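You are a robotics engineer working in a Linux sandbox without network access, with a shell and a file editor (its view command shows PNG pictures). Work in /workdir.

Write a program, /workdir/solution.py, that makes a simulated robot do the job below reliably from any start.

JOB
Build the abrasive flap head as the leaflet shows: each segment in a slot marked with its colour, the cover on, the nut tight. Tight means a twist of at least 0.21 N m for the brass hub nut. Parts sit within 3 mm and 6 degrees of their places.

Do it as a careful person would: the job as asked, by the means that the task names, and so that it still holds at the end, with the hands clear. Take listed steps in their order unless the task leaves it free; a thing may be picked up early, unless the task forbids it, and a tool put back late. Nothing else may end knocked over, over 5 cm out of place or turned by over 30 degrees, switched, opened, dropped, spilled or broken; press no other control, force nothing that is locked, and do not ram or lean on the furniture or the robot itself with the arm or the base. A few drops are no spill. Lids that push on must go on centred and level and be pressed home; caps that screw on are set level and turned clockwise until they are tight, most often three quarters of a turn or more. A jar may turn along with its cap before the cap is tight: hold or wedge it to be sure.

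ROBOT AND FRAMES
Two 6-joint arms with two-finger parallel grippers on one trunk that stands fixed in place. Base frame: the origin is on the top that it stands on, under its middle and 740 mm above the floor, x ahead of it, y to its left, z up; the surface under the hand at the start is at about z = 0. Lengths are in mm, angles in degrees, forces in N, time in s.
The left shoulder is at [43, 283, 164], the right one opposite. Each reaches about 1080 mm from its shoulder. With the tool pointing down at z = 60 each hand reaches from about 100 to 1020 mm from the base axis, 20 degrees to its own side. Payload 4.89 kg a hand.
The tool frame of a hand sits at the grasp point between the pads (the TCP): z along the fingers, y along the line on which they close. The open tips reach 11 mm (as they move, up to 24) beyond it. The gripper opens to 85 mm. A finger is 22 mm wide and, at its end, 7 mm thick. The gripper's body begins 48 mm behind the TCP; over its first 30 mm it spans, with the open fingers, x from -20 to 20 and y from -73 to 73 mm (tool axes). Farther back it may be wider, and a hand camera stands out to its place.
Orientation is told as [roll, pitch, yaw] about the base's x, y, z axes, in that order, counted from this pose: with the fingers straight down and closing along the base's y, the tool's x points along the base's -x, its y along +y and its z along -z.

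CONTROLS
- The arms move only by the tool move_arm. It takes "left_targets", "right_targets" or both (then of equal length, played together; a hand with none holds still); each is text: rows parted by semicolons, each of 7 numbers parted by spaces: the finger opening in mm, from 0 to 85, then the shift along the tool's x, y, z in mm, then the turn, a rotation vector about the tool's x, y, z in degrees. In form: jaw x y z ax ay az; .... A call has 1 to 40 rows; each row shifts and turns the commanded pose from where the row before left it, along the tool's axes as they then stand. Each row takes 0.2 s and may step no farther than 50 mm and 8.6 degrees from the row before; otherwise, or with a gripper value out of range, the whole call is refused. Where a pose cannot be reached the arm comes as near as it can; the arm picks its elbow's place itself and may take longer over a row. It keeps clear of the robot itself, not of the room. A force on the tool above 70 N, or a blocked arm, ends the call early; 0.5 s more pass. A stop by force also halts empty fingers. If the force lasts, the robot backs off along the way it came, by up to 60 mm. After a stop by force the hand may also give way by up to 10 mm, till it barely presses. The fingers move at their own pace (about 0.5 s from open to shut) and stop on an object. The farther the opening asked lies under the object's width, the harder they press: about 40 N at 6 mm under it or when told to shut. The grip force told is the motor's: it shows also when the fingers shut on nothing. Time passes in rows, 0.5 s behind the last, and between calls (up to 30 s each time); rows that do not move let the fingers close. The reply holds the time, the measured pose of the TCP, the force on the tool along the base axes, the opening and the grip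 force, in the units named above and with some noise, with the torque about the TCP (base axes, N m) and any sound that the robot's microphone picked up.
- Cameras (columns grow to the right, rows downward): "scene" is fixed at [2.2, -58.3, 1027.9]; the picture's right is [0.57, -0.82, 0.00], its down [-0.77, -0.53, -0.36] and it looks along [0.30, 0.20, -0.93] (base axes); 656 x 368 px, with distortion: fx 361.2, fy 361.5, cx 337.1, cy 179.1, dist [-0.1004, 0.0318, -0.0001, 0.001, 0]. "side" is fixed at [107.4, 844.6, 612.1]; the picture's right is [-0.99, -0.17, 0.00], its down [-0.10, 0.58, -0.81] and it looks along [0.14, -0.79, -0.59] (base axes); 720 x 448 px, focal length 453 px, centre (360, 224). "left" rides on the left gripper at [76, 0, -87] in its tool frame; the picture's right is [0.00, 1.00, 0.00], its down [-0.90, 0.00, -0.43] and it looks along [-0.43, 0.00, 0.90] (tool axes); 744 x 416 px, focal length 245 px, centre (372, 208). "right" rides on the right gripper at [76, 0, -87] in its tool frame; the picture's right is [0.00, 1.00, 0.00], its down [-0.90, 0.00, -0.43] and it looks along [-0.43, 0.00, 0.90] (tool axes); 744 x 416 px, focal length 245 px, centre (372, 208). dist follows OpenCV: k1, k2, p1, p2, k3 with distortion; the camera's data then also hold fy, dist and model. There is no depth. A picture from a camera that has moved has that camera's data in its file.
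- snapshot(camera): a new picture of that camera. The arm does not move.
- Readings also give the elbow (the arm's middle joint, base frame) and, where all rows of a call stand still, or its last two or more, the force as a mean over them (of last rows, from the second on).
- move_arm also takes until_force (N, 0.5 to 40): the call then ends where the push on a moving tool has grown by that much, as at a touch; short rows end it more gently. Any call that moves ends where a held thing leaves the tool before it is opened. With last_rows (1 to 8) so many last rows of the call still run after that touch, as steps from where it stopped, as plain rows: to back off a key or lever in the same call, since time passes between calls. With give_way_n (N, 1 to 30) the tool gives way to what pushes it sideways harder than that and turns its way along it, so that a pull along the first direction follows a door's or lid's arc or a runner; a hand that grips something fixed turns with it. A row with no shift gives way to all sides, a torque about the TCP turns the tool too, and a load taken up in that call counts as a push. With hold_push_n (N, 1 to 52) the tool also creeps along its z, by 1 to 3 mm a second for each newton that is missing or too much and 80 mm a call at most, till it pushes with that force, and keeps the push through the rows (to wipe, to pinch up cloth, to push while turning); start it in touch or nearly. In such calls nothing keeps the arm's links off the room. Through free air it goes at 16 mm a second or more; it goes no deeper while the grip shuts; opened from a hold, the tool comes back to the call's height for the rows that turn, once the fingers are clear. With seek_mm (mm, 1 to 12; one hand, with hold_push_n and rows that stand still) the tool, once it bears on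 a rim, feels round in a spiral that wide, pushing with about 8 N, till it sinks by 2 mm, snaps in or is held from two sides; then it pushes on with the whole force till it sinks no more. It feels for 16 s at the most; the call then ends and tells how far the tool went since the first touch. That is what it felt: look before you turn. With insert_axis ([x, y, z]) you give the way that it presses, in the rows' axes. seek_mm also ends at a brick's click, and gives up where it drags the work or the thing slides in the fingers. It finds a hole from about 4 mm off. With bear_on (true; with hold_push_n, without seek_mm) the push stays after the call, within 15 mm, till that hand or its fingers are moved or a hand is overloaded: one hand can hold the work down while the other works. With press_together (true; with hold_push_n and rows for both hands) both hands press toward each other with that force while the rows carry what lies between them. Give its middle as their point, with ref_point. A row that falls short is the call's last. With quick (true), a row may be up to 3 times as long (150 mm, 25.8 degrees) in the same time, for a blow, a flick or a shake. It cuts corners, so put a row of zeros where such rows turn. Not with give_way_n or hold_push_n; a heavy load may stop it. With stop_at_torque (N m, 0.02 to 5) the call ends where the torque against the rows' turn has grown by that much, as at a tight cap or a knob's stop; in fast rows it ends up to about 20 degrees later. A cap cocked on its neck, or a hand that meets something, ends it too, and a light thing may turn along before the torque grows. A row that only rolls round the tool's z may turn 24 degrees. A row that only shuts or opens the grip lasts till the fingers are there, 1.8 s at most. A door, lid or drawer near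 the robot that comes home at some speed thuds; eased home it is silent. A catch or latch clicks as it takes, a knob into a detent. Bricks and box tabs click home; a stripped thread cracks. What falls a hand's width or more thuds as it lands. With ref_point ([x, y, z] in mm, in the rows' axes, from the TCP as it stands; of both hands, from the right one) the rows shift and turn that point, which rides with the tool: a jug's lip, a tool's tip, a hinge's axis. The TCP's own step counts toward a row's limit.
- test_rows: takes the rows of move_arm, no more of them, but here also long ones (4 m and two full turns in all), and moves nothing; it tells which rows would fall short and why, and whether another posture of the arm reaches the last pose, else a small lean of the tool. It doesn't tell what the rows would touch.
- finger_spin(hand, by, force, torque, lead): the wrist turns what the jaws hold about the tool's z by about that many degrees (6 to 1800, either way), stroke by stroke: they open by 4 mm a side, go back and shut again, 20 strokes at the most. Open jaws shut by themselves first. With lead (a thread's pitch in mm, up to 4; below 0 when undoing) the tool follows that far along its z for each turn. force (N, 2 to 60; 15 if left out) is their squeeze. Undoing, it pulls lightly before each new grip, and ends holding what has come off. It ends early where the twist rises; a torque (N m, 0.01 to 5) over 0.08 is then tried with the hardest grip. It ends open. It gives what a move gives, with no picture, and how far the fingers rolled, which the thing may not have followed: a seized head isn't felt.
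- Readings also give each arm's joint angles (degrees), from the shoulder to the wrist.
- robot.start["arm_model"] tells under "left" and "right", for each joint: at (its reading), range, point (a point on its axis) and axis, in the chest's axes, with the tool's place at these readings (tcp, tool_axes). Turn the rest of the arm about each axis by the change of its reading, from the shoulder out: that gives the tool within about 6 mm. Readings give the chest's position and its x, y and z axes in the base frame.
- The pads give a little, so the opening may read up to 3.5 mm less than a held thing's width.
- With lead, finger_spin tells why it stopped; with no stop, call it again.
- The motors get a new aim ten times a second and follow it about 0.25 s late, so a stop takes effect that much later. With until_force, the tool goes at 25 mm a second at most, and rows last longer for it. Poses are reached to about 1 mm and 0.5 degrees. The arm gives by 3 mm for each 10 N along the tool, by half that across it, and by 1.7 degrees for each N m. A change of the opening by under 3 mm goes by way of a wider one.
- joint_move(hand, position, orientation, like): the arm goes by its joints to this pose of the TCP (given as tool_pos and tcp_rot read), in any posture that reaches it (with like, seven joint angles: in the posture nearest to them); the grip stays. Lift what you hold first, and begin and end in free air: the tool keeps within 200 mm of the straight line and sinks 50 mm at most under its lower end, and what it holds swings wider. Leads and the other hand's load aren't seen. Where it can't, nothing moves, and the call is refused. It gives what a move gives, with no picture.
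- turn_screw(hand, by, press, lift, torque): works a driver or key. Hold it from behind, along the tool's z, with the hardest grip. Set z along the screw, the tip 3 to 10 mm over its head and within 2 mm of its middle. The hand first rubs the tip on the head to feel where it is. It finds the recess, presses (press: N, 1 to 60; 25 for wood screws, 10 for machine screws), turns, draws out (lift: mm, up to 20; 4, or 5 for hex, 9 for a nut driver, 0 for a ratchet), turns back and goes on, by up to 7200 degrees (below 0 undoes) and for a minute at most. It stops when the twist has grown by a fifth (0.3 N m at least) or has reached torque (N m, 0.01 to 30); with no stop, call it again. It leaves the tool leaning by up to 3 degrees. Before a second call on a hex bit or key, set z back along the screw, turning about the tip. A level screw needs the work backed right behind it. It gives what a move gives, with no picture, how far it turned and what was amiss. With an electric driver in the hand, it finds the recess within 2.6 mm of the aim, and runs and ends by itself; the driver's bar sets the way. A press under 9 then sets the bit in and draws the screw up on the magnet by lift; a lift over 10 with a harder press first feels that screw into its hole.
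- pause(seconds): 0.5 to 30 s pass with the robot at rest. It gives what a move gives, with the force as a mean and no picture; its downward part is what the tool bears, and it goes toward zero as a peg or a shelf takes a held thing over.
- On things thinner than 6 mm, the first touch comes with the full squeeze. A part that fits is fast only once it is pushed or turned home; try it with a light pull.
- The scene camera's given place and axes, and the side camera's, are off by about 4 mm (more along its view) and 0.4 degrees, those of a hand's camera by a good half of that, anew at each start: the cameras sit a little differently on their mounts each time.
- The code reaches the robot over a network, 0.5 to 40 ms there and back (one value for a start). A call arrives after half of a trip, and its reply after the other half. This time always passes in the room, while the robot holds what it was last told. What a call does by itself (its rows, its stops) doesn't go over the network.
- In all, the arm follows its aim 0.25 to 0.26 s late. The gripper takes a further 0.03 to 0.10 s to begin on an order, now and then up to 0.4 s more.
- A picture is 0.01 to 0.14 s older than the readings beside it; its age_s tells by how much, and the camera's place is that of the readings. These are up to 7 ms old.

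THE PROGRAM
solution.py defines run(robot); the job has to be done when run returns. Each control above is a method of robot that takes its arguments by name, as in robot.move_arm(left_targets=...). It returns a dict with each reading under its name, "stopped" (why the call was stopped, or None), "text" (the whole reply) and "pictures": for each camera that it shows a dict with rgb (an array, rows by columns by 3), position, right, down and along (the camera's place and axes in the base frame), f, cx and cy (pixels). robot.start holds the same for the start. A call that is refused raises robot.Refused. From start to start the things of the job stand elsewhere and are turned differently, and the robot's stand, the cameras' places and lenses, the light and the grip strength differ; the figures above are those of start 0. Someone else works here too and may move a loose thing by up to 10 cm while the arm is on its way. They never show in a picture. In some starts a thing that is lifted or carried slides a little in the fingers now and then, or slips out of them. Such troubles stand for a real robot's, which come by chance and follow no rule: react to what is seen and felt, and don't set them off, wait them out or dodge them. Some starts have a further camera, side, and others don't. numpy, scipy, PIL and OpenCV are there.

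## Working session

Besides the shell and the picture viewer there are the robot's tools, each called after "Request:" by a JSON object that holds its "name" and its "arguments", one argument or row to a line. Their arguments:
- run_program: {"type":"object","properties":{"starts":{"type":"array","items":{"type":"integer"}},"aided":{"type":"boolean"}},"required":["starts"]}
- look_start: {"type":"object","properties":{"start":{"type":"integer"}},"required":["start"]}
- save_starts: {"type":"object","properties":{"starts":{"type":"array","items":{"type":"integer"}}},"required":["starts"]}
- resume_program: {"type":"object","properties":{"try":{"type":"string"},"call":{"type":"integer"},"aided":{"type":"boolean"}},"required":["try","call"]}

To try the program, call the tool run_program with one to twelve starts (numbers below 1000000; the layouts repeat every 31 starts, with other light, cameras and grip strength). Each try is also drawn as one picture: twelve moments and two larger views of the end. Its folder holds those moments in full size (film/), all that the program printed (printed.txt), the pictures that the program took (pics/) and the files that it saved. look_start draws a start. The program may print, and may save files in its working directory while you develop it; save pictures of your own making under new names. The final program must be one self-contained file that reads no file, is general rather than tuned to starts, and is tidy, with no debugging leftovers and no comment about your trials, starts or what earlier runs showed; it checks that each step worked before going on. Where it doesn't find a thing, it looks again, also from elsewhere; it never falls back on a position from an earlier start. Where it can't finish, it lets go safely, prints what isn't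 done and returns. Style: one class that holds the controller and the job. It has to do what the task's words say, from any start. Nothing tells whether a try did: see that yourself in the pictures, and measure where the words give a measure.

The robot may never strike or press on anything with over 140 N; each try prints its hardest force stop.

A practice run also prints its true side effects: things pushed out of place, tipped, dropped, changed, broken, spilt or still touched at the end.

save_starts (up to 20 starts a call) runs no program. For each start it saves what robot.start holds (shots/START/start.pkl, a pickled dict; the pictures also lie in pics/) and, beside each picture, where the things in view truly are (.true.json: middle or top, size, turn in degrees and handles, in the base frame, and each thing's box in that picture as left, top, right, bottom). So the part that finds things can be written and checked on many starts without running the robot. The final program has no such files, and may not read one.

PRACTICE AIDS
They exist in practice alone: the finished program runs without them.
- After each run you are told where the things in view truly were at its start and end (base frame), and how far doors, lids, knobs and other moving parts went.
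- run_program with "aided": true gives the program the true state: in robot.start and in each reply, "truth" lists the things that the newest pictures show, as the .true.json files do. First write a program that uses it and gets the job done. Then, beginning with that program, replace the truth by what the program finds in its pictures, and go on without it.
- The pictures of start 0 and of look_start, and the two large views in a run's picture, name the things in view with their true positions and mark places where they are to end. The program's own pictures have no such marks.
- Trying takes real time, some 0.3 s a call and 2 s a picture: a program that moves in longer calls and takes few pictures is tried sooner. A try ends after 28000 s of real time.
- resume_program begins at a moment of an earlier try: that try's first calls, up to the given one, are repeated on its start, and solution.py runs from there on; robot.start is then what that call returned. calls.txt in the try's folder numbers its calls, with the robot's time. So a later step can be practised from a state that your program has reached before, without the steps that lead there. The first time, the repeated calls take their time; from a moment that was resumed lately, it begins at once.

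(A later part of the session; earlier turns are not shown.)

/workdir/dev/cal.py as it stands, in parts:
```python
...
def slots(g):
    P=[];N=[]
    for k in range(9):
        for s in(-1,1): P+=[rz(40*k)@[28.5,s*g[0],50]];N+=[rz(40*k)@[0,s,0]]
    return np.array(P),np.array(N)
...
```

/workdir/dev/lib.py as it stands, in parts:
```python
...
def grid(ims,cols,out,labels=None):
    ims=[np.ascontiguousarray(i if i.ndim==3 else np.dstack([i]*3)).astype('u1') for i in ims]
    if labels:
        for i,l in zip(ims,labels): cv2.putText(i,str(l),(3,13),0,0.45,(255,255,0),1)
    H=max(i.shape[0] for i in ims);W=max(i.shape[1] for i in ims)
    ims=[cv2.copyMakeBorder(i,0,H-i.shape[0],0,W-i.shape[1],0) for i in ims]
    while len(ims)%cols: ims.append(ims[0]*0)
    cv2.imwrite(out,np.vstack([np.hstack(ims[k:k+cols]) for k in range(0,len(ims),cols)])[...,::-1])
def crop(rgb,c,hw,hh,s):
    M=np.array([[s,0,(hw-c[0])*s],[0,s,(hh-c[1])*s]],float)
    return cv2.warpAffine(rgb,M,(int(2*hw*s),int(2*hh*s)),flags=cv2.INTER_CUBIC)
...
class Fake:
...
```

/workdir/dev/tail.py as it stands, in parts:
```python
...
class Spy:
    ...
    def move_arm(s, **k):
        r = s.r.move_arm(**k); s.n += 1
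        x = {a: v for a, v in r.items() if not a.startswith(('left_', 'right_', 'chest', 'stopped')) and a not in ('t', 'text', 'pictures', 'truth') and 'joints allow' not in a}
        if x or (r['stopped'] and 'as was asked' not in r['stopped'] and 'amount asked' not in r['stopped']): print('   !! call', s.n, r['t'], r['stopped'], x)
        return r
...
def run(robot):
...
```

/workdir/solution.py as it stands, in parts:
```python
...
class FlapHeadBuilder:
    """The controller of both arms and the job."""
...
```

View /workdir/runs/014_start5/film.png

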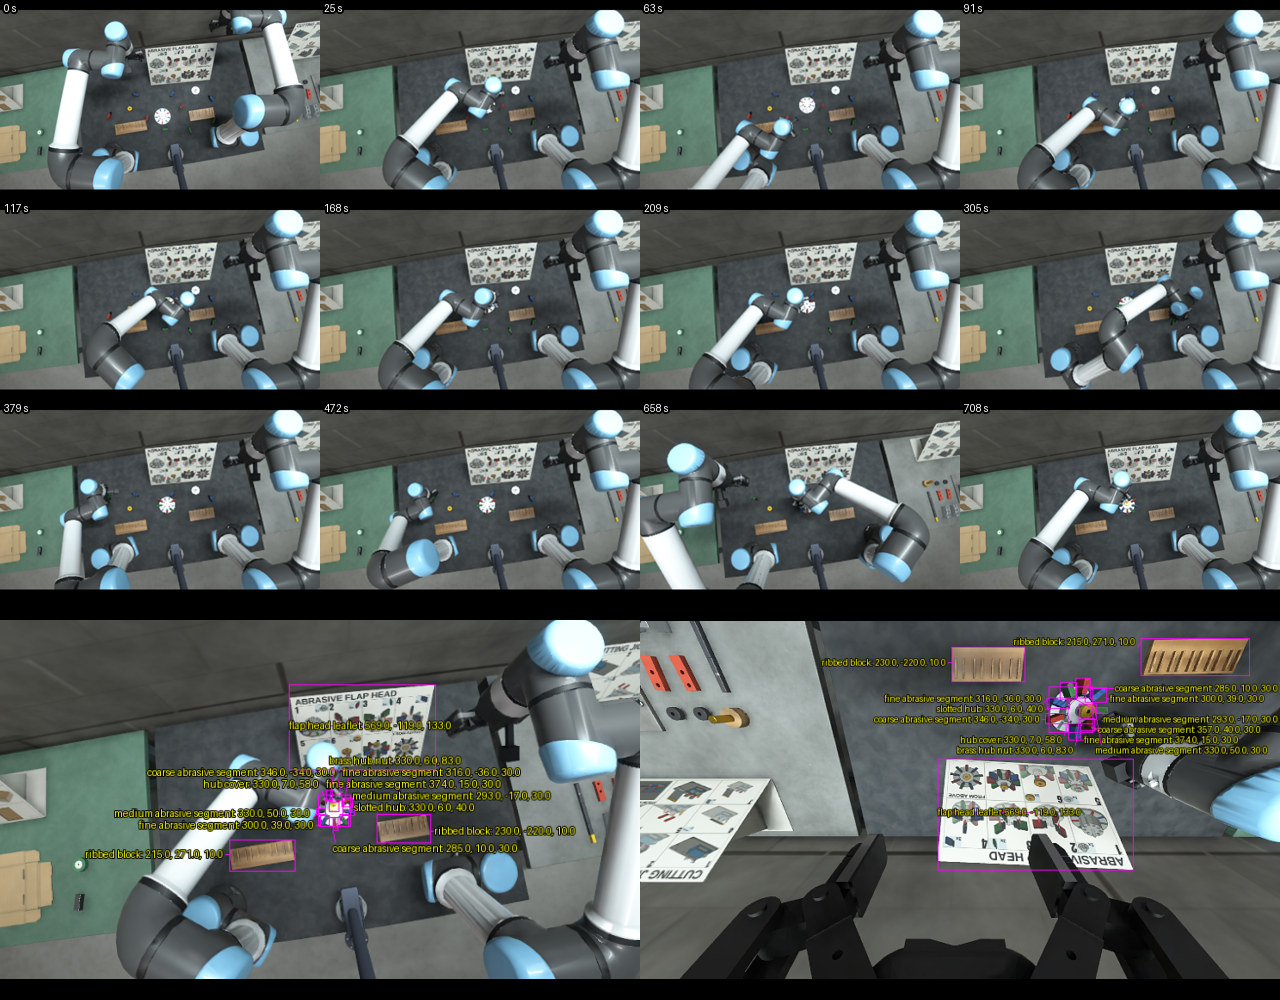

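```bash
cd /workdir && head -c 1500 runs/014_start5/calls.txt; echo; grep -n "!!" runs/014_*/printed.txt | cut -c1-300 | head; for s in 9 28; do echo == $s; grep -v "^   pic" runs/014_start$s/printed.txt | awk '$2!="slot" && $2!="hub"' | cut -c1-130; done
```

```text
1 1.0 s move_arm
2 2.1 s move_arm
3 4.2 s move_arm
4 6.8 s move_arm
5 6.8 s snapshot
6 6.9 s snapshot
7 9.5 s move_arm
8 9.6 s snapshot
9 12.0 s move_arm
10 14.3 s move_arm
11 14.3 s snapshot
12 17.8 s move_arm
13 21.2 s move_arm
14 21.2 s snapshot
15 24.6 s move_arm
16 24.6 s snapshot
17 28.0 s move_arm
18 28.0 s snapshot
19 31.4 s move_arm
20 31.4 s snapshot
21 37.5 s move_arm
22 40.8 s move_arm
23 40.9 s snapshot
24 44.2 s move_arm
25 44.3 s snapshot
26 47.6 s move_arm
27 47.7 s snapshot
28 51.1 s move_arm
29 51.1 s snapshot
30 57.3 s move_arm
31 61.8 s move_arm
32 61.8 s snapshot
33 63.4 s move_arm
34 63.5 s snapshot
35 68.8 s move_arm
36 71.0 s move_arm
37 71.7 s move_arm
38 71.7 s snapshot
39 72.5 s move_arm
40 74.8 s move_arm
41 76.0 s move_arm
42 76.0 s snapshot
43 77.2 s move_arm
44 78.5 s move_arm
45 79.2 s move_arm
46 85.2 s move_arm
47 85.2 s snapshot
48 86.0 s move_arm
49 88.7 s move_arm
50 89.5 s move_arm
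51 91.2 s move_arm
52 94.4 s move_arm
53 95.5 s move_arm
54 96.9 s move_arm
55 98.3 s move_arm
56 98.3 s snapshot
57 99.9 s move_arm
58 99.9 s snapshot
59 101.7 s move_arm
60 101.7 s snapshot
61 103.2 s move_arm
62 103.3 s snapshot
63 108.6 s move_arm
64 111.2 s move_arm
65 111.9 s move_arm
66 111.9 s snapshot
67 112.7 s move_arm
68 115.0 s move_arm
69 116.2 s move_arm
70 116.2 s snapshot
71 117.4 s move_arm
72 118.9 s move_arm
73 119.6 s move_arm
74 123.6 s move_arm
75 123.6 s snapshot
76 124.4 s move_arm
77 127.1 s move_arm
78 127.9 s move_arm
79 129.6 s move
runs/014_start9/printed.txt:1:   !! call 1 1.4 None {'head pan, tilt': [-5.8, 65.9]}
runs/014_start9/printed.txt:2:   !! call 2 2.7 None {'head pan, tilt': [-5.8, 65.9]}
runs/014_start9/printed.txt:3:   !! call 3 5.4 None {'head pan, tilt': [-5.8, 65.9]}
runs/014_start9/printed.txt:4:   !! call 4 7.4 None {'head pan, tilt': [-5.8, 65.9]}
runs/014_start9/printed.txt:7:   !! call 7 10.2 None {'head pan, tilt': [-5.8, 65.9]}
runs/014_start9/printed.txt:9:   !! call 9 12.6 None {'head pan, tilt': [-5.8, 65.9]}
runs/014_start9/printed.txt:10:   !! call 10 14.9 None {'head pan, tilt': [-5.8, 65.9]}
runs/014_start9/printed.txt:12:   !! call 12 18.4 None {'head pan, tilt': [-5.8, 65.9]}
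runs/014_start9/printed.txt:13:   !! call 13 22.4 None {'head pan, tilt': [-5.8, 65.9]}
runs/014_start9/printed.txt:15:   !! call 15 25.8 None {'head pan, tilt': [-5.8, 65.9]}
== 9
   !! call 1 1.4 None {'head pan, tilt': [-5.8, 65.9]}
   !! call 2 2.7 None {'head pan, tilt': [-5.8, 65.9]}
   !! call 3 5.4 None {'head pan, tilt': [-5.8, 65.9]}
   !! call 4 7.4 None {'head pan, tilt': [-5.8, 65.9]}
   !! call 7 10.2 None {'head pan, tilt': [-5.8, 65.9]}
   !! call 9 12.6 None {'head pan, tilt': [-5.8, 65.9]}
   !! call 10 14.9 None {'head pan, tilt': [-5.8, 65.9]}
   !! call 12 18.4 None {'head pan, tilt': [-5.8, 65.9]}
   !! call 13 22.4 None {'head pan, tilt': [-5.8, 65.9]}
   !! call 15 25.8 None {'head pan, tilt': [-5.8, 65.9]}
   !! call 17 29.2 None {'head pan, tilt': [-5.8, 65.9]}
   !! call 19 32.6 None {'head pan, tilt': [-5.8, 65.9]}
33 calibrate left 4 0.84 True
   !! call 21 38.7 None {'head pan, tilt': [-5.8, 65.9]}
   !! call 22 41.6 None {'head pan, tilt': [-5.8, 65.9]}
   !! call 24 45.0 None {'head pan, tilt': [-5.8, 65.9]}
   !! call 26 48.5 None {'head pan, tilt': [-5.8, 65.9]}
   !! call 28 51.9 None {'head pan, tilt': [-5.8, 65.9]}
52 calibrate right 4 0.84 True
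   !! call 30 56.3 None {'head pan, tilt': [-5.8, 65.9]}
   !! call 32 57.9 None {'head pan, tilt': [-5.8, 65.9]}
58 measure red 0.90 True [208.82, -179.46, 19.5] 99 0
58 measure blue 0.97 True [161.45, -256.82, 19.5] -135 0
58 pick right red 12.40 30.40 11.49 [208.12, -175.28, 35.32] slant 15.00 [-0.97, -0.0, -0.26]
   !! call 34 60.9 None {'head pan, tilt': [-5.8, 65.9]}
   !! call 35 63.6 None {'head pan, tilt': [-5.8, 65.9]}
   !! call 36 64.3 None {'head pan, tilt': [-5.8, 65.9]}
64 pre 0.97 [0.2, -0.01, -0.0]
   !! call 38 65.1 None {'head pan, tilt': [-5.8, 65.9]}
   !! call 39 67.7 None {'head pan, tilt': [-5.8, 65.9]}
   !! call 40 68.8 None {'head pan, tilt': [-5.8, 65.9]}
69 closed 11.90 20.80 [-1.0, -0.6, 1.0] [0.68, 0.55, -1.14]
69 grip 0.88 [-0.27, -0.5, 0.71] [-0.14, 0.11, -0.1]
   !! call 42 70.0 None {'head pan, tilt': [-5.8, 65.9]}
   !! call 43 71.5 None {'head pan, tilt': [-5.8, 65.9]}
   !! call 44 72.3 None {'head pan, tilt': [-5.8, 65.9]}
   !! call 45 74.0 None {'head pan, tilt': [-5.8, 65.9]}
74 grip 0.89 [-0.4, -0.11, 0.72] [-0.21, -0.16, -0.17]
   !! call 47 74.8 None {'head pan, tilt': [-5.8, 65.9]}
   !! call 48 77.6 None {'head pan, tilt': [-5.8, 65.9]}
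78 entry [-0.59, 0.19] [-0.59, 0.19]
   !! call 49 79.3 None {'head pan, tilt': [-5.8, 65.9]}
   !! call 50 82.6 stopped in row 13 (right hand): the force on the tool changed by as much as was asked; the commanded pose now l
83 lower 0 0 -0.10 [-1.0, 0.9, 1.0] [0.01, 0.01, 0.01]
   !! call 51 83.9 None {'head pan, tilt': [-5.8, 65.9]}
   !! call 52 85.2 None {'head pan, tilt': [-5.8, 65.9]}
   !! call 53 88.3 None {'head pan, tilt': [-5.8, 65.9]}
   !! call 55 90.0 None {'head pan, tilt': [-5.8, 65.9]}
   !! call 57 93.9 None {'head pan, tilt': [-5.8, 65.9]}
   !! call 59 95.5 None {'head pan, tilt': [-5.8, 65.9]}
96 measure red 0.94 True [291.96, 46.98, 19.5] -179 0
96 measure green 0.85 True [327.63, -10.57, 19.5] -92 0
96 measure blue 0.94 True [231.63, -36.3, 19.5] 39 0
96 pick right red 12.40 30.40 9.84 [291.96, 46.98, 35.88] slant 0.00 [-1.0, 0.0, -0.0]
   !! call 61 104.3 None {'head pan, tilt': [-5.8, 65.9]}
   !! call 62 106.8 None {'head pan, tilt': [-5.8, 65.9]}
   !! call 63 107.6 None {'head pan, tilt': [-5.8, 65.9]}
108 pre 0.91 [-0.09, -0.19, 0.0]
   !! call 65 108.4 None {'head pan, tilt': [-5.8, 65.9]}
   !! call 66 110.7 None {'head pan, tilt': [-5.8, 65.9]}
   !! call 67 111.8 None {'head pan, tilt': [-5.8, 65.9]}
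112 closed 11.90 24.00 [-0.1, 0.8, 0.5] [-0.92, -0.75, 1.08]
112 grip 0.90 [-0.25, -0.62, 0.62] [-0.32, 0.33, 0.22]
   !! call 69 113.0 None {'head pan, tilt': [-5.8, 65.9]}
   !! call 70 114.6 None {'head pan, tilt': [-5.8, 65.9]}
   !! call 71 115.3 None {'head pan, tilt': [-5.8, 65.9]}
   !! call 72 123.9 None {'head pan, tilt': [-5.8, 65.9]}
   !! call 73 126.0 None {'head pan, tilt': [-5.8, 65.9]}
126 grip 0.11 [0.05, 3.82, -2.52] [1.7, -3.16, 0.89]
   !! call 75 126.8 None {'head pan, tilt': [-5.8, 65.9]}
   !! call 76 129.6 None {'head pan, tilt': [-5.8, 65.9]}
130 entry [-0.19, -0.18] [-0.19, -0.18]
   !! call 77 131.3 None {'head pan, tilt': [-5.8, 65.9]}
   !! call 78 134.5 stopped in row 13 (right hand): the force on the tool changed by as much as was asked; the commanded pose now 
134 lower 0 0 0.00 [0.0, -0.1, 0.9] [0.02, -0.03, -0.05]
   !! call 79 136.1 None {'head pan, tilt': [-5.8, 65.9]}
   !! call 80 137.4 None {'head pan, tilt': [-5.8, 65.9]}
   !! call 81 138.9 None {'head pan, tilt': [-5.8, 65.9]}
   !! call 83 140.5 None {'head pan, tilt': [-5.8, 65.9]}
   !! call 85 149.5 None {'head pan, tilt': [-5.8, 65.9]}
   !! call 86 151.0 None {'head pan, tilt': [-5.8, 65.9]}
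   !! call 88 152.6 None {'head pan, tilt': [-5.8, 65.9]}
153 measure red 0.97 True [384.91, 135.51, 19.5] 168 0
153 measure green 0.00 False [341.81, 91.53, 45.87] -7 43
153 pick right red 12.40 30.40 10.42 [384.91, 135.51, 35.88] slant 0.00 [-1.0, 0.0, 0.0]
   !! call 90 154.6 None {'head pan, tilt': [-5.8, 65.9]}
   !! call 91 157.1 None {'head pan, tilt': [-5.8, 65.9]}
   !! call 92 157.8 None {'head pan, tilt': [-5.8, 65.9]}
158 pre 0.97 [0.23, -0.05, -0.0]
   !! call 94 158.6 None {'head pan, tilt': [-5.8, 65.9]}
   !! call 95 161.1 None {'head pan, tilt': [-5.8, 65.9]}
   !! call 96 162.3 None {'head pan, tilt': [-5.8, 65.9]}
162 closed 12.10 23.20 [0.1, 0.3, -0.7] [0.43, -0.39, -1.52]
162 grip 0.90 [-0.18, 0.29, 0.36] [-0.1, 0.2, 0.04]
   !! call 98 163.5 None {'head pan, tilt': [-5.8, 65.9]}
   !! call 99 165.0 None {'head pan, tilt': [-5.8, 65.9]}
   !! call 100 165.7 None {'head pan, tilt': [-5.8, 65.9]}
   !! call 101 172.1 None {'head pan, tilt': [-5.8, 65.9]}
172 grip 0.90 [-0.3, -0.48, 0.63] [0.08, 0.27, -0.12]
   !! call 103 172.9 None {'head pan, tilt': [-5.8, 65.9]}
   !! call 104 175.6 None {'head pan, tilt': [-5.8, 65.9]}
   !! call 105 176.4 None {'head pan, tilt': [-5.8, 65.9]}
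176 entry [-0.02, 1.0] [0.08, -0.0]
   !! call 106 178.1 None {'head pan, tilt': [-5.8, 65.9]}
   !! call 107 181.3 stopped in row 13 (right hand): the force on the tool changed by as much as was asked; the commanded pose now
181 lower 0 0 0.20 [-0.1, 0.3, -0.8] [0.0, 0.02, 0.04]
   !! call 108 182.5 None {'head pan, tilt': [-5.8, 65.9]}
   !! call 109 183.8 None {'head pan, tilt': [-5.8, 65.9]}
   !! call 110 185.3 None {'head pan, tilt': [-5.8, 65.9]}
   !! call 112 186.9 None {'head pan, tilt': [-5.8, 65.9]}
   !! call 114 189.1 None {'head pan, tilt': [-5.8, 65.9]}
   !! call 116 190.7 None {'head pan, tilt': [-5.8, 65.9]}
191 measure green 0.91 True [327.59, -10.78, 19.5] -91 0
191 measure blue 0.95 True [231.94, -35.96, 19.5] 39 0
191 pick right green 12.40 30.40 8.91 [327.59, -10.78, 35.88] slant 0.00 [-1.0, -0.0, -0.0]
   !! call 118 194.0 None {'head pan, tilt': [-5.8, 65.9]}
   !! call 119 196.6 None {'head pan, tilt': [-5.8, 65.9]}
   !! call 120 197.3 None {'head pan, tilt': [-5.8, 65.9]}
197 pre 0.95 [0.22, -0.16, -0.0]
   !! call 122 198.1 None {'head pan, tilt': [-5.8, 65.9]}
   !! call 123 200.6 None {'head pan, tilt': [-5.8, 65.9]}
   !! call 124 201.8 None {'head pan, tilt': [-5.8, 65.9]}
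202 closed 12.10 21.00 [-0.5, 0.7, -0.1] [0.39, -0.93, -0.72]
202 grip 0.83 [-0.31, -0.14, 0.16] [0.33, 0.18, -0.78]
   !! call 126 203.0 None {'head pan, tilt': [-5.8, 65.9]}
   !! call 127 204.5 None {'head pan, tilt': [-5.8, 65.9]}
   !! call 128 205.2 None {'head pan, tilt': [-5.8, 65.9]}
   !! call 129 207.4 None {'head pan, tilt': [-5.8, 65.9]}
207 grip 0.27 [-0.37, 1.27, 0.49] [-0.98, 0.48, -0.99]
   !! call 131 208.2 None {'head pan, tilt': [-5.8, 65.9]}
   !! call 132 210.9 None {'head pan, tilt': [-5.8, 65.9]}
   !! call 133 211.7 None {'head pan, tilt': [-5.8, 65.9]}
212 entry [0.48, 0.6] [0.28, 0.9]
   !! call 134 213.4 None {'head pan, tilt': [-5.8, 65.9]}
   !! call 135 216.7 stopped in row 13 (right hand): the force on the tool changed by as much as was asked; the commanded pose now
217 lower 0 0 -0.60 [0.0, 0.0, 0.7] [0.04, -0.01, -0.04]
   !! call 136 217.9 None {'head pan, tilt': [-5.8, 65.9]}
   !! call 137 219.2 None {'head pan, tilt': [-5.8, 65.9]}
   !! call 138 220.5 None {'head pan, tilt': [-5.8, 65.9]}
   !! call 140 222.2 None {'head pan, tilt': [-5.8, 65.9]}
   !! call 142 226.2 None {'head pan, tilt': [-5.8, 65.9]}
   !! call 144 227.8 None {'head pan, tilt': [-5.8, 65.9]}
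228 measure green 0.93 True [352.11, -361.06, 19.5] 169 0
228 pick left green 12.40 30.40 14.30 [352.11, -361.06, 35.88] slant 0.00 [-1.0, 0.0, -0.0]
   !! call 146 231.2 None {'head pan, tilt': [-5.8, 65.9]}
   !! call 147 238.7 None {'head pan, tilt': [-5.8, 65.9]}
   !! call 148 241.2 None {'head pan, tilt': [-5.8, 65.9]}
   !! call 149 241.9 None {'head pan, tilt': [-5.8, 65.9]}
242 pre 0.96 [0.24, 0.16, -0.0]
   !! call 151 242.7 None {'head pan, tilt': [-5.8, 65.9]}
   !! call 152 245.1 None {'head pan, tilt': [-5.8, 65.9]}
   !! call 153 246.2 None {'head pan, tilt': [-5.8, 65.9]}
246 closed 11.90 23.30 [-0.1, -0.7, 0.4] [1.57, -1.09, -0.32]
246 grip 0.87 [-0.37, -0.01, 0.15] [0.14, 0.13, -0.36]
   !! call 155 247.4 None {'head pan, tilt': [-5.8, 65.9]}
   !! call 156 248.9 None {'head pan, tilt': [-5.8, 65.9]}
   !! call 157 249.7 None {'head pan, tilt': [-5.8, 65.9]}
   !! call 158 251.6 None {'head pan, tilt': [-5.8, 65.9]}
252 grip 0.82 [-0.52, 0.23, 0.21] [-0.05, -0.06, -0.03]
   !! call 160 252.4 None {'head pan, tilt': [-5.8, 65.9]}
   !! call 161 255.1 None {'head pan, tilt': [-5.8, 65.9]}
   !! call 162 255.9 None {'head pan, tilt': [-5.8, 65.9]}
256 entry [1.35, 1.64] [0.05, -0.46]
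   !! call 163 257.6 None {'head pan, tilt': [-5.8, 65.9]}
   !! call 164 260.9 stopped in row 13 (left hand): the force on the tool changed by as much as was asked; the commanded pose now 
261 lower 0 0 -0.40 [0.3, 1.4, 1.1] [0.0, -0.04, 0.01]
   !! call 165 262.4 None {'head pan, tilt': [-5.8, 65.9]}
   !! call 166 263.7 None {'head pan, tilt': [-5.8, 65.9]}
   !! call 167 271.1 None {'head pan, tilt': [-5.8, 65.9]}
   !! call 168 273.8 None {'head pan, tilt': [-5.8, 65.9]}
   !! call 170 275.5 None {'head pan, tilt': [-5.8, 65.9]}
   !! call 172 278.2 None {'head pan, tilt': [-5.8, 65.9]}
   !! call 174 279.8 None {'head pan, tilt': [-5.8, 65.9]}
280 measure green 0.91 True [315.44, 169.32, 19.5] 174 0
280 pick right green 12.40 30.40 10.41 [315.44, 169.32, 35.88] slant 0.00 [-1.0, -0.0, 0.0]
   !! call 176 286.2 None {'head pan, tilt': [-5.8, 65.9]}
   !! call 177 288.8 None {'head pan, tilt': [-5.8, 65.9]}
   !! call 178 289.5 None {'head pan, tilt': [-5.8, 65.9]}
290 pre 0.71 [0.35, -0.15, -0.0]
   !! call 180 290.3 None {'head pan, tilt': [-5.8, 65.9]}
   !! call 181 292.6 None {'head pan, tilt': [-5.8, 65.9]}
   !! call 182 293.8 None {'head pan, tilt': [-5.8, 65.9]}
294 closed 11.90 22.70 [0.4, -0.7, 0.8] [1.4, -5.29, -0.02]
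294 grip 0.70 [-0.07, 0.62, 0.61] [0.75, 0.53, -1.16]
   !! call 184 295.0 None {'head pan, tilt': [-5.8, 65.9]}
   !! call 185 296.5 None {'head pan, tilt': [-5.8, 65.9]}
   !! call 186 297.2 None {'head pan, tilt': [-5.8, 65.9]}
   !! call 187 302.6 None {'head pan, tilt': [-5.8, 65.9]}
303 grip 0.12 [-0.25, 4.7, 0.75] [-0.68, 0.29, -0.14]
   !! call 189 303.4 None {'head pan, tilt': [-5.8, 65.9]}
   !! call 190 306.1 None {'head pan, tilt': [-5.8, 65.9]}
   !! call 191 306.9 None {'head pan, tilt': [-5.8, 65.9]}
307 entry [1.73, 5.2] [0.13, 0.5]
   !! call 192 308.6 None {'head pan, tilt': [-5.8, 65.9]}
   !! call 193 311.7 stopped in row 13 (right hand): the force on the tool changed by as much as was asked; the commanded pose now
312 lower 0 0 -0.29 [0.7, 0.5, 0.9] [0.0, -0.04, 0.03]
   !! call 194 312.8 None {'head pan, tilt': [-5.8, 65.9]}
   !! call 195 314.1 None {'head pan, tilt': [-5.8, 65.9]}
   !! call 196 315.5 None {'head pan, tilt': [-5.8, 65.9]}
   !! call 198 317.1 None {'head pan, tilt': [-5.8, 65.9]}
   !! call 200 319.0 None {'head pan, tilt': [-5.8, 65.9]}
   !! call 202 320.6 None {'head pan, tilt': [-5.8, 65.9]}
321 measure blue 0.96 True [232.02, -35.84, 19.5] 39 0
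321 measure cover 1.14 True [139.98, -61.68, 0.0] 0 0
321 pick right blue 12.40 30.40 8.26 [232.02, -35.84, 35.88] slant 0.00 [-1.0, 0.0, 0.0]
   !! call 204 322.5 None {'head pan, tilt': [-5.8, 65.9]}
   !! call 205 325.0 None {'head pan, tilt': [-5.8, 65.9]}
   !! call 206 325.8 None {'head pan, tilt': [-5.8, 65.9]}
326 pre 0.96 [0.07, -0.08, -0.0]
   !! call 208 326.6 None {'head pan, tilt': [-5.8, 65.9]}
   !! call 209 328.9 None {'head pan, tilt': [-5.8, 65.9]}
   !! call 210 330.2 None {'head pan, tilt': [-5.8, 65.9]}
330 closed 12.00 21.80 [-0.2, -0.8, -0.5] [-4.84, 3.38, -0.52]
330 grip 0.66 [-0.35, -0.41, 0.53] [-0.07, 0.92, 0.03]
< truncated lines 305-378 >
...5.9]}
   !! call 281 445.7 None {'head pan, tilt': [-5.8, 65.9]}
   !! call 283 447.6 None {'head pan, tilt': [-5.8, 65.9]}
   !! call 285 449.2 None {'head pan, tilt': [-5.8, 65.9]}
449 measure blue 0.97 True [342.19, -20.41, 19.5] 30 0
449 pick right blue 12.40 30.40 8.92 [342.19, -20.41, 35.88] slant 0.00 [-1.0, -0.0, -0.0]
   !! call 287 451.1 None {'head pan, tilt': [-5.8, 65.9]}
   !! call 288 453.6 None {'head pan, tilt': [-5.8, 65.9]}
   !! call 289 454.3 None {'head pan, tilt': [-5.8, 65.9]}
454 pre 0.93 [0.2, -0.02, -0.0]
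   !! call 291 455.1 None {'head pan, tilt': [-5.8, 65.9]}
   !! call 292 457.4 None {'head pan, tilt': [-5.8, 65.9]}
   !! call 293 458.6 None {'head pan, tilt': [-5.8, 65.9]}
459 closed 12.00 23.10 [-0.4, 0.2, -0.2] [-4.68, 2.62, -1.62]
459 grip 0.44 [-0.2, -0.88, 0.47] [-0.15, 0.7, 0.67]
   !! call 295 459.8 None {'head pan, tilt': [-5.8, 65.9]}
   !! call 296 461.3 None {'head pan, tilt': [-5.8, 65.9]}
   !! call 297 462.0 None {'head pan, tilt': [-5.8, 65.9]}
   !! call 298 464.0 None {'head pan, tilt': [-5.8, 65.9]}
464 grip 0.67 [-0.36, 0.73, 0.79] [-0.0, 0.7, 0.59]
   !! call 300 464.8 None {'head pan, tilt': [-5.8, 65.9]}
   !! call 301 467.5 None {'head pan, tilt': [-5.8, 65.9]}
   !! call 302 468.3 None {'head pan, tilt': [-5.8, 65.9]}
468 entry [1.51, 4.28] [-0.09, -0.22]
   !! call 303 470.0 None {'head pan, tilt': [-5.8, 65.9]}
   !! call 304 473.4 stopped in row 13 (right hand): the force on the tool changed by as much as was asked; the commanded pose now
473 lower 0 0 -0.10 [0.8, 0.2, 0.3] [0.0, -0.03, -0.03]
   !! call 305 474.5 None {'head pan, tilt': [-5.8, 65.9]}
   !! call 306 475.8 None {'head pan, tilt': [-5.8, 65.9]}
   !! call 307 477.8 None {'head pan, tilt': [-5.8, 65.9]}
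   !! call 309 479.4 None {'head pan, tilt': [-5.8, 65.9]}
   !! call 311 481.7 None {'head pan, tilt': [-5.8, 65.9]}
   !! call 313 483.3 None {'head pan, tilt': [-5.8, 65.9]}
483 measure cover 1.13 True [139.95, -61.73, 0.0] 0 0
483 pick right cover 25.00 43.00 8.30 [139.95, -61.73, 28.95] slant 0.00 [0.71, -0.71, 0.0]
   !! call 315 490.8 None {'head pan, tilt': [-5.8, 65.9]}
   !! call 316 493.7 None {'head pan, tilt': [-5.8, 65.9]}
   !! call 317 494.4 None {'head pan, tilt': [-5.8, 65.9]}
494 pre 0.98 [0.12, 0.35, -0.0]
   !! call 319 495.3 None {'head pan, tilt': [-5.8, 65.9]}
   !! call 320 497.6 None {'head pan, tilt': [-5.8, 65.9]}
   !! call 321 498.7 None {'head pan, tilt': [-5.8, 65.9]}
499 closed 25.80 26.50 [0.8, -0.2, -0.6] [-2.08, -3.4, 0.15]
499 grip 0.94 [-0.3, -0.11, 0.35] [0.2, -0.54, -3.54]
   !! call 323 499.9 None {'head pan, tilt': [-5.8, 65.9]}
   !! call 324 501.4 None {'head pan, tilt': [-5.8, 65.9]}
   !! call 325 502.2 None {'head pan, tilt': [-5.8, 65.9]}
   !! call 326 510.8 None {'head pan, tilt': [-5.8, 65.9]}
   !! call 327 511.7 None {'head pan, tilt': [-5.8, 65.9]}
512 grip 0.92 [-0.79, -0.03, 0.99] [-0.14, -0.35, -2.59]
   !! call 329 512.9 None {'head pan, tilt': [-5.8, 65.9]}
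   !! call 330 514.1 None {'head pan, tilt': [-5.8, 65.9]}
   !! call 331 514.8 None {'head pan, tilt': [-5.8, 65.9]}
515 entry [1.03, 3.87] [0.83, 1.07]
   !! call 332 516.5 None {'head pan, tilt': [-5.8, 65.9]}
   !! call 333 519.2 stopped in row 10 (right hand): the force on the tool changed by as much as was asked; the commanded pose now
519 lower 0 0 -0.21 [0.5, -0.6, 0.3] [0.0, 0.0, 0.01]
   !! call 334 520.4 None {'head pan, tilt': [-5.8, 65.9]}
   !! call 335 521.4 None {'head pan, tilt': [-5.8, 65.9]}
   !! call 336 523.0 None {'head pan, tilt': [-5.8, 65.9]}
   !! call 338 524.6 None {'head pan, tilt': [-5.8, 65.9]}
525 cover 0.70 [0.69, -0.66, 51.74] 0.97
   !! call 340 529.5 None {'head pan, tilt': [-5.8, 65.9]}
   !! call 341 534.1 None {'head pan, tilt': [-5.8, 65.9]}
   !! call 343 535.7 None {'head pan, tilt': [-5.8, 65.9]}
536 measure nut 1.08 True [124.15, 99.32, -0.0] 0 0
536 pick right nut 32.00 50.00 12.44 [124.15, 99.32, 25.26] slant 0.00 [-1.0, -0.0, -0.0]
   !! call 345 542.0 None {'head pan, tilt': [-5.8, 65.9]}
   !! call 346 546.0 None {'head pan, tilt': [-5.8, 65.9]}
   !! call 347 549.1 None {'head pan, tilt': [-5.8, 65.9]}
   !! call 348 549.8 None {'head pan, tilt': [-5.8, 65.9]}
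550 pre 0.75 [-1.21, 0.17, 0.0]
   !! call 350 550.6 None {'head pan, tilt': [-5.8, 65.9]}
   !! call 351 553.0 None {'head pan, tilt': [-5.8, 65.9]}
   !! call 352 554.1 None {'head pan, tilt': [-5.8, 65.9]}
554 closed 31.60 23.70 [-0.2, -0.3, -0.1] [-2.76, 5.11, -1.44]
554 grip 0.62 [0.7, 0.02, -0.88] [0.09, -1.23, -0.01]
   !! call 354 555.3 None {'head pan, tilt': [-5.8, 65.9]}
   !! call 355 557.0 None {'head pan, tilt': [-5.8, 65.9]}
   !! call 356 557.8 None {'head pan, tilt': [-5.8, 65.9]}
   !! call 357 562.9 None {'head pan, tilt': [-5.8, 65.9]}
563 grip 0.87 [-1.26, 0.08, 1.17] [0.26, 0.69, -0.01]
   !! call 359 564.2 None {'head pan, tilt': [-5.8, 65.9]}
   !! call 360 565.3 None {'head pan, tilt': [-5.8, 65.9]}
   !! call 361 566.0 None {'head pan, tilt': [-5.8, 65.9]}
566 entry [1.4, 4.97] [-0.2, 0.57]
   !! call 362 567.5 stopped in row 5 (right hand): the force on the tool changed by as much as was asked; the commanded pose now 
568 lower 0 0 14.01 [0.7, 0.3, 0.6] [-0.03, -0.01, 0.03]
   !! call 363 568.2 None {'head pan, tilt': [-5.8, 65.9]}
   !! call 364 568.9 None {'head pan, tilt': [-5.8, 65.9]}
   !! call 365 570.2 stopped in row 4 (right hand): the force on the tool changed by as much as was asked; the commanded pose now 
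570 lower 1.20 0 14.01 [-0.2, -0.5, 0.2] [-0.03, 0.01, -0.02]
   !! call 366 571.0 None {'head pan, tilt': [-5.8, 65.9]}
   !! call 367 571.7 None {'head pan, tilt': [-5.8, 65.9]}
   !! call 368 573.0 stopped in row 4 (right hand): the force on the tool changed by as much as was asked; the commanded pose now 
573 lower -1.20 0 13.91 [0.2, 0.2, -0.2] [-0.06, 0.01, 0.01]
   !! call 369 573.8 None {'head pan, tilt': [-5.8, 65.9]}
   !! call 370 574.5 None {'head pan, tilt': [-5.8, 65.9]}
   !! call 371 576.5 stopped in row 6 (right hand): the force on the tool changed by as much as was asked; the commanded pose now 
576 lower 0 1.20 8.91 [1.5, -0.6, -0.5] [-0.04, -0.04, 0.0]
   !! call 372 577.7 None {'head pan, tilt': [-5.8, 65.9]}
   !! call 373 578.5 None {'head pan, tilt': [-5.8, 65.9]}
   !! call 374 580.1 None {'head pan, tilt': [-5.8, 65.9]}
   !! call 376 581.7 None {'head pan, tilt': [-5.8, 65.9]}
                                                                                                                                  
== 28
31 calibrate left 3 0.78 True
50 calibrate right 4 0.76 True
60 measure red 0.97 True [265.13, 107.19, 12.69] 69 85
60 measure green 0.87 True [294.51, 57.36, 19.5] 131 0
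68 chamfer 0 -25 0.98 -1.16
72 chamfer 0 -10 0.98 -2.15
76 chamfer 0 -35 0.90 -3.19
76 pick right red 39.00 57.00 17.16 [266.75, 106.73, 34.04] slant 4.52 [0.97, -0.0, -0.26]
89 pre 0.94 [-0.07, 0.0, 0.3]
93 closed 39.40 36.40 [0.2, 0.2, -0.2] [-0.85, 0.26, 0.49]
93 grip 0.97 [0.6, 0.24, -0.46] [-1.17, 0.82, -0.17]
96 put down 76.84 [400.0, -400.0, 6.0] 90.00
109 down 0.45
115 measure red 0.95 True [252.23, -70.75, 21.11] -96 1
115 measure blue 0.96 True [236.51, -161.25, 19.5] -21 0
115 pick right red 12.40 30.40 8.09 [252.23, -70.92, 37.49] slant 0.58 [-1.0, -0.0, -0.0]
125 pre 0.97 [-0.89, 0.39, -0.0]
129 closed 12.10 37.70 [1.1, 1.4, 2.6] [-0.54, -0.05, 0.4]
129 grip 0.90 [0.12, -0.63, 0.87] [0.54, 0.54, -0.44]
136 grip 0.27 [1.42, -0.8, -0.38] [7.43, 0.99, 2.43]
139 entry [0.12, -0.02] [0.12, -0.02]
144 lower 0 0 1.92 [-0.5, -1.1, 0.5] [0.01, 0.05, 0.01]
158 measure red 0.95 True [381.84, 233.59, 19.5] 124 0
158 pick left red 12.40 30.40 7.79 [381.84, 233.59, 35.88] slant 0.00 [-1.0, 0.0, 0.0]
166 pre 0.94 [0.31, -0.0, 0.0]
171 closed 11.90 34.50 [0.0, -0.5, 0.9] [-1.3, -4.42, 0.08]
171 grip 0.89 [0.56, -0.39, 0.68] [-0.23, -0.5, 0.26]
176 grip 0.86 [0.43, -0.31, 0.93] [-0.21, -0.5, -0.02]
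181 entry [1.21, 3.59] [0.41, 0.29]
182 lower 0 0 38.82 [0.5, -0.3, 0.6] [-0.02, -0.01, -0.02]
185 lower 1.20 0 39.92 [0.3, -0.5, 1.3] [-0.03, 0.03, 0.0]
188 lower -1.20 0 36.52 [-0.3, 0.3, -0.6] [0.02, 0.02, -0.04]
188 put down 13.39 [415.0, 245.0, 19.5] 0.00
197 down 0.12
210 measure red 0.90 True [401.31, -400.7, 6.0] -90 90
215 chamfer 0 -25 0.99 0.16
224 chamfer 180 -10 0.98 -0.90
233 chamfer 0 -10 0.99 -2.06
238 chamfer 0 -35 0.99 -2.10
247 chamfer 180 -20 0.98 -3.10
247 pick left red 50.00 68.00 27.76 [394.8, -391.46, 25.27] slant 30.00 [-0.0, -1.0, -0.0]
266 pre 0.98 [0.13, 0.0, -0.44]
270 closed 50.00 34.80 [0.0, -0.9, 0.5] [-2.17, 2.41, 1.91]
270 grip 0.95 [-0.35, 0.05, 0.55] [0.74, 0.34, 0.32]
273 put down 31.55 [250.0, -40.0, 19.5] 0.00
283 down -0.01
290 measure red 0.93 True [252.63, -37.01, 19.5] -151 0
290 measure green 0.01 False [248.54, 38.57, 66.46] -168 2
290 pick left red 12.40 30.40 8.98 [252.63, -37.01, 35.88] slant 0.00 [-1.0, 0.0, 0.0]
296 pre 0.97 [0.63, -0.18, 0.0]
300 closed 12.00 38.40 [-0.6, 0.0, -0.1] [4.0, -1.68, -0.22]
300 grip 0.88 [-0.32, -0.31, 0.37] [-0.24, -0.09, 0.26]
312 grip 0.91 [-0.61, -0.05, 0.73] [-0.24, -0.23, 0.35]
316 entry [1.7, 2.95] [0.8, -0.05]
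321 lower 0 0 -0.11 [0.3, 0.6, 0.6] [-0.01, 0.01, -0.03]
339 measure red 0.90 True [419.32, 246.51, 19.5] 150 0
339 pick left red 12.40 30.40 8.05 [419.32, 246.51, 35.88] slant 0.00 [-1.0, -0.0, -0.0]
353 pre 0.97 [0.63, -0.47, 0.0]
357 closed 12.10 36.70 [-0.2, 0.2, -0.3] [0.77, -4.01, -1.82]
357 grip 0.90 [0.08, -0.5, 0.43] [0.11, -0.03, -0.06]
371 grip 0.80 [0.03, 1.07, 0.1] [-0.39, -0.71, 0.63]
375 entry [2.8, 2.0] [1.2, 0.9]
380 lower 0 0 0.11 [-0.5, 0.2, 1.1] [0.01, 0.03, -0.02]
390 measure green 0.83 True [294.34, 57.43, 19.5] 132 0
390 pick right green 12.40 30.40 11.33 [294.34, 57.43, 35.88] slant 0.00 [-1.0, 0.0, 0.0]
404 pre 0.95 [0.7, 0.05, 0.0]
408 closed 11.90 35.90 [0.2, 0.1, 0.7] [1.4, -1.81, 0.58]
408 grip 0.76 [0.01, -0.35, -0.24] [-0.45, -0.51, 0.52]
419 grip 0.76 [-0.22, -0.39, -0.04] [-0.25, -0.59, 0.46]
423 entry [1.63, 0.05] [-0.17, -0.15]
428 lower 0 0 -0.20 [0.1, -0.1, -0.2] [0.02, 0.02, -0.01]
438 measure green 0.94 True [163.52, 59.49, 19.5] -120 0
438 pick left green 12.40 30.40 9.82 [163.52, 59.49, 35.88] slant 0.00 [-1.0, -0.0, -0.0]
450 pre 0.95 [0.7, -0.05, 0.0]
454 closed 12.00 35.50 [-0.3, -0.5, 0.3] [3.6, -0.14, 0.38]
454 grip 0.59 [-0.29, 0.1, 0.52] [0.08, 0.46, -0.0]
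463 grip 0.46 [-0.17, 0.87, 0.67] [0.55, 0.35, -0.63]
467 entry [1.22, 3.87] [-0.18, -1.03]
472 lower 0 0 -0.30 [-1.2, 0.6, 0.4] [-0.01, -0.01, -0.05]
485 measure green 0.92 True [290.76, -314.37, 19.5] 136 0
485 measure cover 1.14 True [316.28, -213.27, 0.0] 0 0
485 pick right green 12.40 30.40 15.65 [293.81, -317.32, 42.32] slant 15.00 [-0.97, -0.0, 0.26]
493 pre 0.96 [0.19, 0.08, 0.0]
497 closed 12.10 38.50 [-0.1, -0.8, 0.6] [0.29, -1.96, 0.36]
497 grip 0.89 [-0.33, 0.06, -0.15] [0.21, 0.03, -0.25]
503 grip 0.85 [-0.4, 0.54, -0.05] [-0.06, -0.0, -0.04]
508 entry [2.47, 0.71] [0.97, -0.29]
513 lower 0 0 -0.30 [-0.9, -0.1, 1.0] [0.04, 0.05, 0.0]
529 measure blue 0.94 True [236.64, -161.34, 19.5] -21 0
529 measure cover 1.14 True [316.8, -213.47, -0.0] 0 0
529 measure blue 0.97 True [141.9, -118.9, 19.5] -93 0
529 pick right blue 12.40 30.40 12.65 [236.64, -161.34, 42.88] slant 0.00 [-1.0, -0.0, 0.0]
537 pre 0.97 [0.4, 0.41, 0.0]
541 closed 11.80 38.50 [-0.8, -0.3, -0.4] [-2.1, 2.19, -0.82]
541 grip 0.91 [-0.21, -0.12, 0.23] [-0.07, -0.21, 0.49]
551 grip 0.89 [-0.4, 0.46, 0.61] [0.16, -0.11, 0.07]
555 entry [3.39, 0.97] [0.39, 0.57]
560 lower 0 0 -0.01 [-1.1, -0.2, 0.7] [-0.01, -0.07, 0.01]
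571 measure blue 0.95 True [142.07, -118.72, 19.5] -93 0
571 pick right blue 12.40 30.40 8.37 [142.07, -118.72, 35.88] slant 0.00 [-1.0, -0.0, -0.0]
581 pre 0.96 [0.21, 0.32, 0.0]
586 closed 11.90 38.40 [0.5, 0.2, -0.2] [1.3, 2.96, -0.22]
586 grip 0.90 [-0.71, -0.01, 0.03] [0.07, -0.03, -0.14]
592 grip 0.81 [-0.69, -0.06, 0.01] [0.44, -0.21, -0.41]
596 entry [3.54, 0.2] [0.54, -0.5]
601 lower 0 0 -0.20 [-0.9, 0.0, 1.3] [0.02, 0.0, -0.03]
614 measure blue 0.84 True [299.11, 352.28, 10.02] 123 93
622 chamfer 0 -25 0.49 0.00
631 chamfer 180 -10 0.82 0.99
640 chamfer 0 -10 0.55 0.99
644 chamfer 0 -35 0.46 0.99
653 chamfer 180 -20 0.64 0.99
662 chamfer 0 0 0.61 0.99
671 chamfer 180 0 0.75 1.03
671 pick left blue 39.00 57.00 17.80 [302.16, 349.9, 30.92] slant 15.11 [1.0, 0.0, -0.0]
680 pre 0.92 [0.32, -0.0, -0.32]
684 closed 39.30 36.40 [0.2, -0.2, -0.5] [-0.37, -0.42, 1.4]
684 grip 0.85 [-0.28, -0.34, 0.15] [-4.67, 2.37, 0.14]
687 put down 73.30 [220.0, 5.0, 6.0] 90.00
695 down 8.71
701 measure blue 0.94 True [222.13, 2.23, 8.45] 119 87
709 chamfer 0 -25 0.99 0.02
718 chamfer 180 -10 0.98 -0.75
727 chamfer 0 -10 0.99 -0.91
731 chamfer 0 -35 0.99 -0.97
740 chamfer 180 -20 0.98 -2.94
740 pick left blue 50.00 68.00 30.69 [234.95, -0.54, 24.83] slant 48.51 [0.0, 1.0, -0.0]
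757 pre 0.60 [-0.68, -0.0, -0.06]
762 closed 50.20 36.00 [-0.5, -0.6, 2.0] [-0.89, -1.14, 0.61]
762 grip 0.98 [-1.0, -0.06, 0.96] [-1.35, 0.29, 0.38]
765 put down 21.89 [220.0, 5.0, 19.5] 0.00
777 down 0.49
783 measure blue 0.92 True [217.11, 2.68, 19.5] -58 0
783 pick right blue 12.40 30.40 19.55 [217.11, 2.68, 35.88] slant 0.00 [1.0, -0.0, 0.0]
797 pre 0.97 [0.12, 0.22, -0.0]
801 closed 12.10 32.20 [0.1, 0.6, 0.3] [3.97, -6.52, 3.48]
801 grip 0.91 [-0.32, 0.56, -0.78] [1.35, 0.19, 0.24]
812 grip 0.90 [-0.15, 0.3, -0.98] [0.63, 0.43, -0.2]
816 put down 12.86 [220.0, 5.0, 19.5] 0.00
828 down -0.11
834 measure blue 0.96 True [227.49, 4.16, 19.5] -120 0
834 pick left blue 12.40 30.40 10.52 [227.49, 4.16, 35.88] slant 0.00 [-1.0, -0.0, -0.0]
846 pre 0.96 [0.44, -0.07, -0.0]
850 closed 11.90 36.80 [0.1, 0.1, -0.2] [0.18, 1.15, -0.72]
850 grip 0.87 [-0.35, 0.38, 0.33] [-0.41, 0.9, 0.23]
859 grip 0.43 [-0.53, 1.59, 0.91] [0.04, 1.27, -0.4]
863 entry [0.36, -0.6] [0.36, -0.6]
868 lower 0 0 -0.50 [-1.1, -0.3, -0.3] [0.0, 0.04, 0.02]
890 measure cover 1.14 True [316.6, -213.46, 0.0] 0 0
890 pick right cover 25.00 43.00 7.95 [316.6, -213.46, 28.95] slant 0.00 [0.26, -0.97, -0.0]
900 pre 0.98 [-0.25, 0.01, -0.0]
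905 closed 25.90 40.50 [0.5, -0.2, 0.3] [2.09, -5.29, -1.25]
905 grip 0.84 [0.12, -0.03, -0.04] [-0.3, 0.04, 1.03]
910 grip 0.59 [1.08, 0.18, -1.87] [0.99, 0.4, 1.94]
914 entry [6.79, -1.94] [-0.11, -0.04]
918 lower 0 0 0.10 [-0.5, 0.3, 0.3] [0.05, 0.02, 0.04]
924 cover 0.76 [-0.55, -0.02, 50.76] 2.22
927 measure nut 1.07 True [408.62, 116.89, -0.0] 0 0
927 pick right nut 32.00 50.00 11.58 [408.62, 116.89, 25.26] slant 0.00 [-0.0, -1.0, -0.0]
935 pre 0.91 [-0.23, 0.15, 0.0]
939 closed 31.70 34.90 [-0.2, 1.2, 0.1] [1.63, -7.31, 0.26]
939 grip 0.74 [2.4, -0.07, -1.78] [0.93, -0.62, 0.01]
945 grip 0.65 [1.85, -0.11, -0.81] [0.9, -1.01, 0.01]
948 entry [6.72, -2.42] [-0.18, 0.48]
950 lower 0 0 7.10 [-0.6, -0.4, 0.6] [0.04, 0.04, 0.05]
                                                                                                                                  
```

```bash
cd /workdir
sed -i "s/('left_', 'right_', 'chest', 'stopped')/('left_', 'right_', 'chest', 'stopped', 'head')/" dev/tail.py
cat >> dev/lib.py <<'EOF'
def load(run):
    f=glob.glob(f'runs/{run}*/log.pkl')[0] if not run.endswith('pkl') else run
    D=pickle.load(open(f,'rb'))
    for e in D['log']: e['pic']['rgb']=cv2.imdecode(e['pic']['png'],1)
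    return D
def builder(D,e):
    import copy
    b=FlapHeadBuilder(Fake(D));vars(b).update(copy.deepcopy(e['state']));b.reading=e['reading'];b.debug=lambda *a,**k:None;return b
EOF
cat > /tmp/a.py <<'EOF'
exec(open('dev/lib.py').read())
from solution import *
ims=[];lab=[]
for r in ('014_start5','014_start9'):
    D=load(r)
    for i,e in enumerate(D['log']):
        if 'tags' in e and len(ims)<36:
            ims.append(crop(e['pic']['rgb'],(372,235),50,50,2.1));lab.append(f"{r[9:]} t{e['reading']['t']:.0f}")
grid(ims,6,'/tmp/g.png',lab)
EOF
python3 /tmp/a.py
```

```text
(no output)
```

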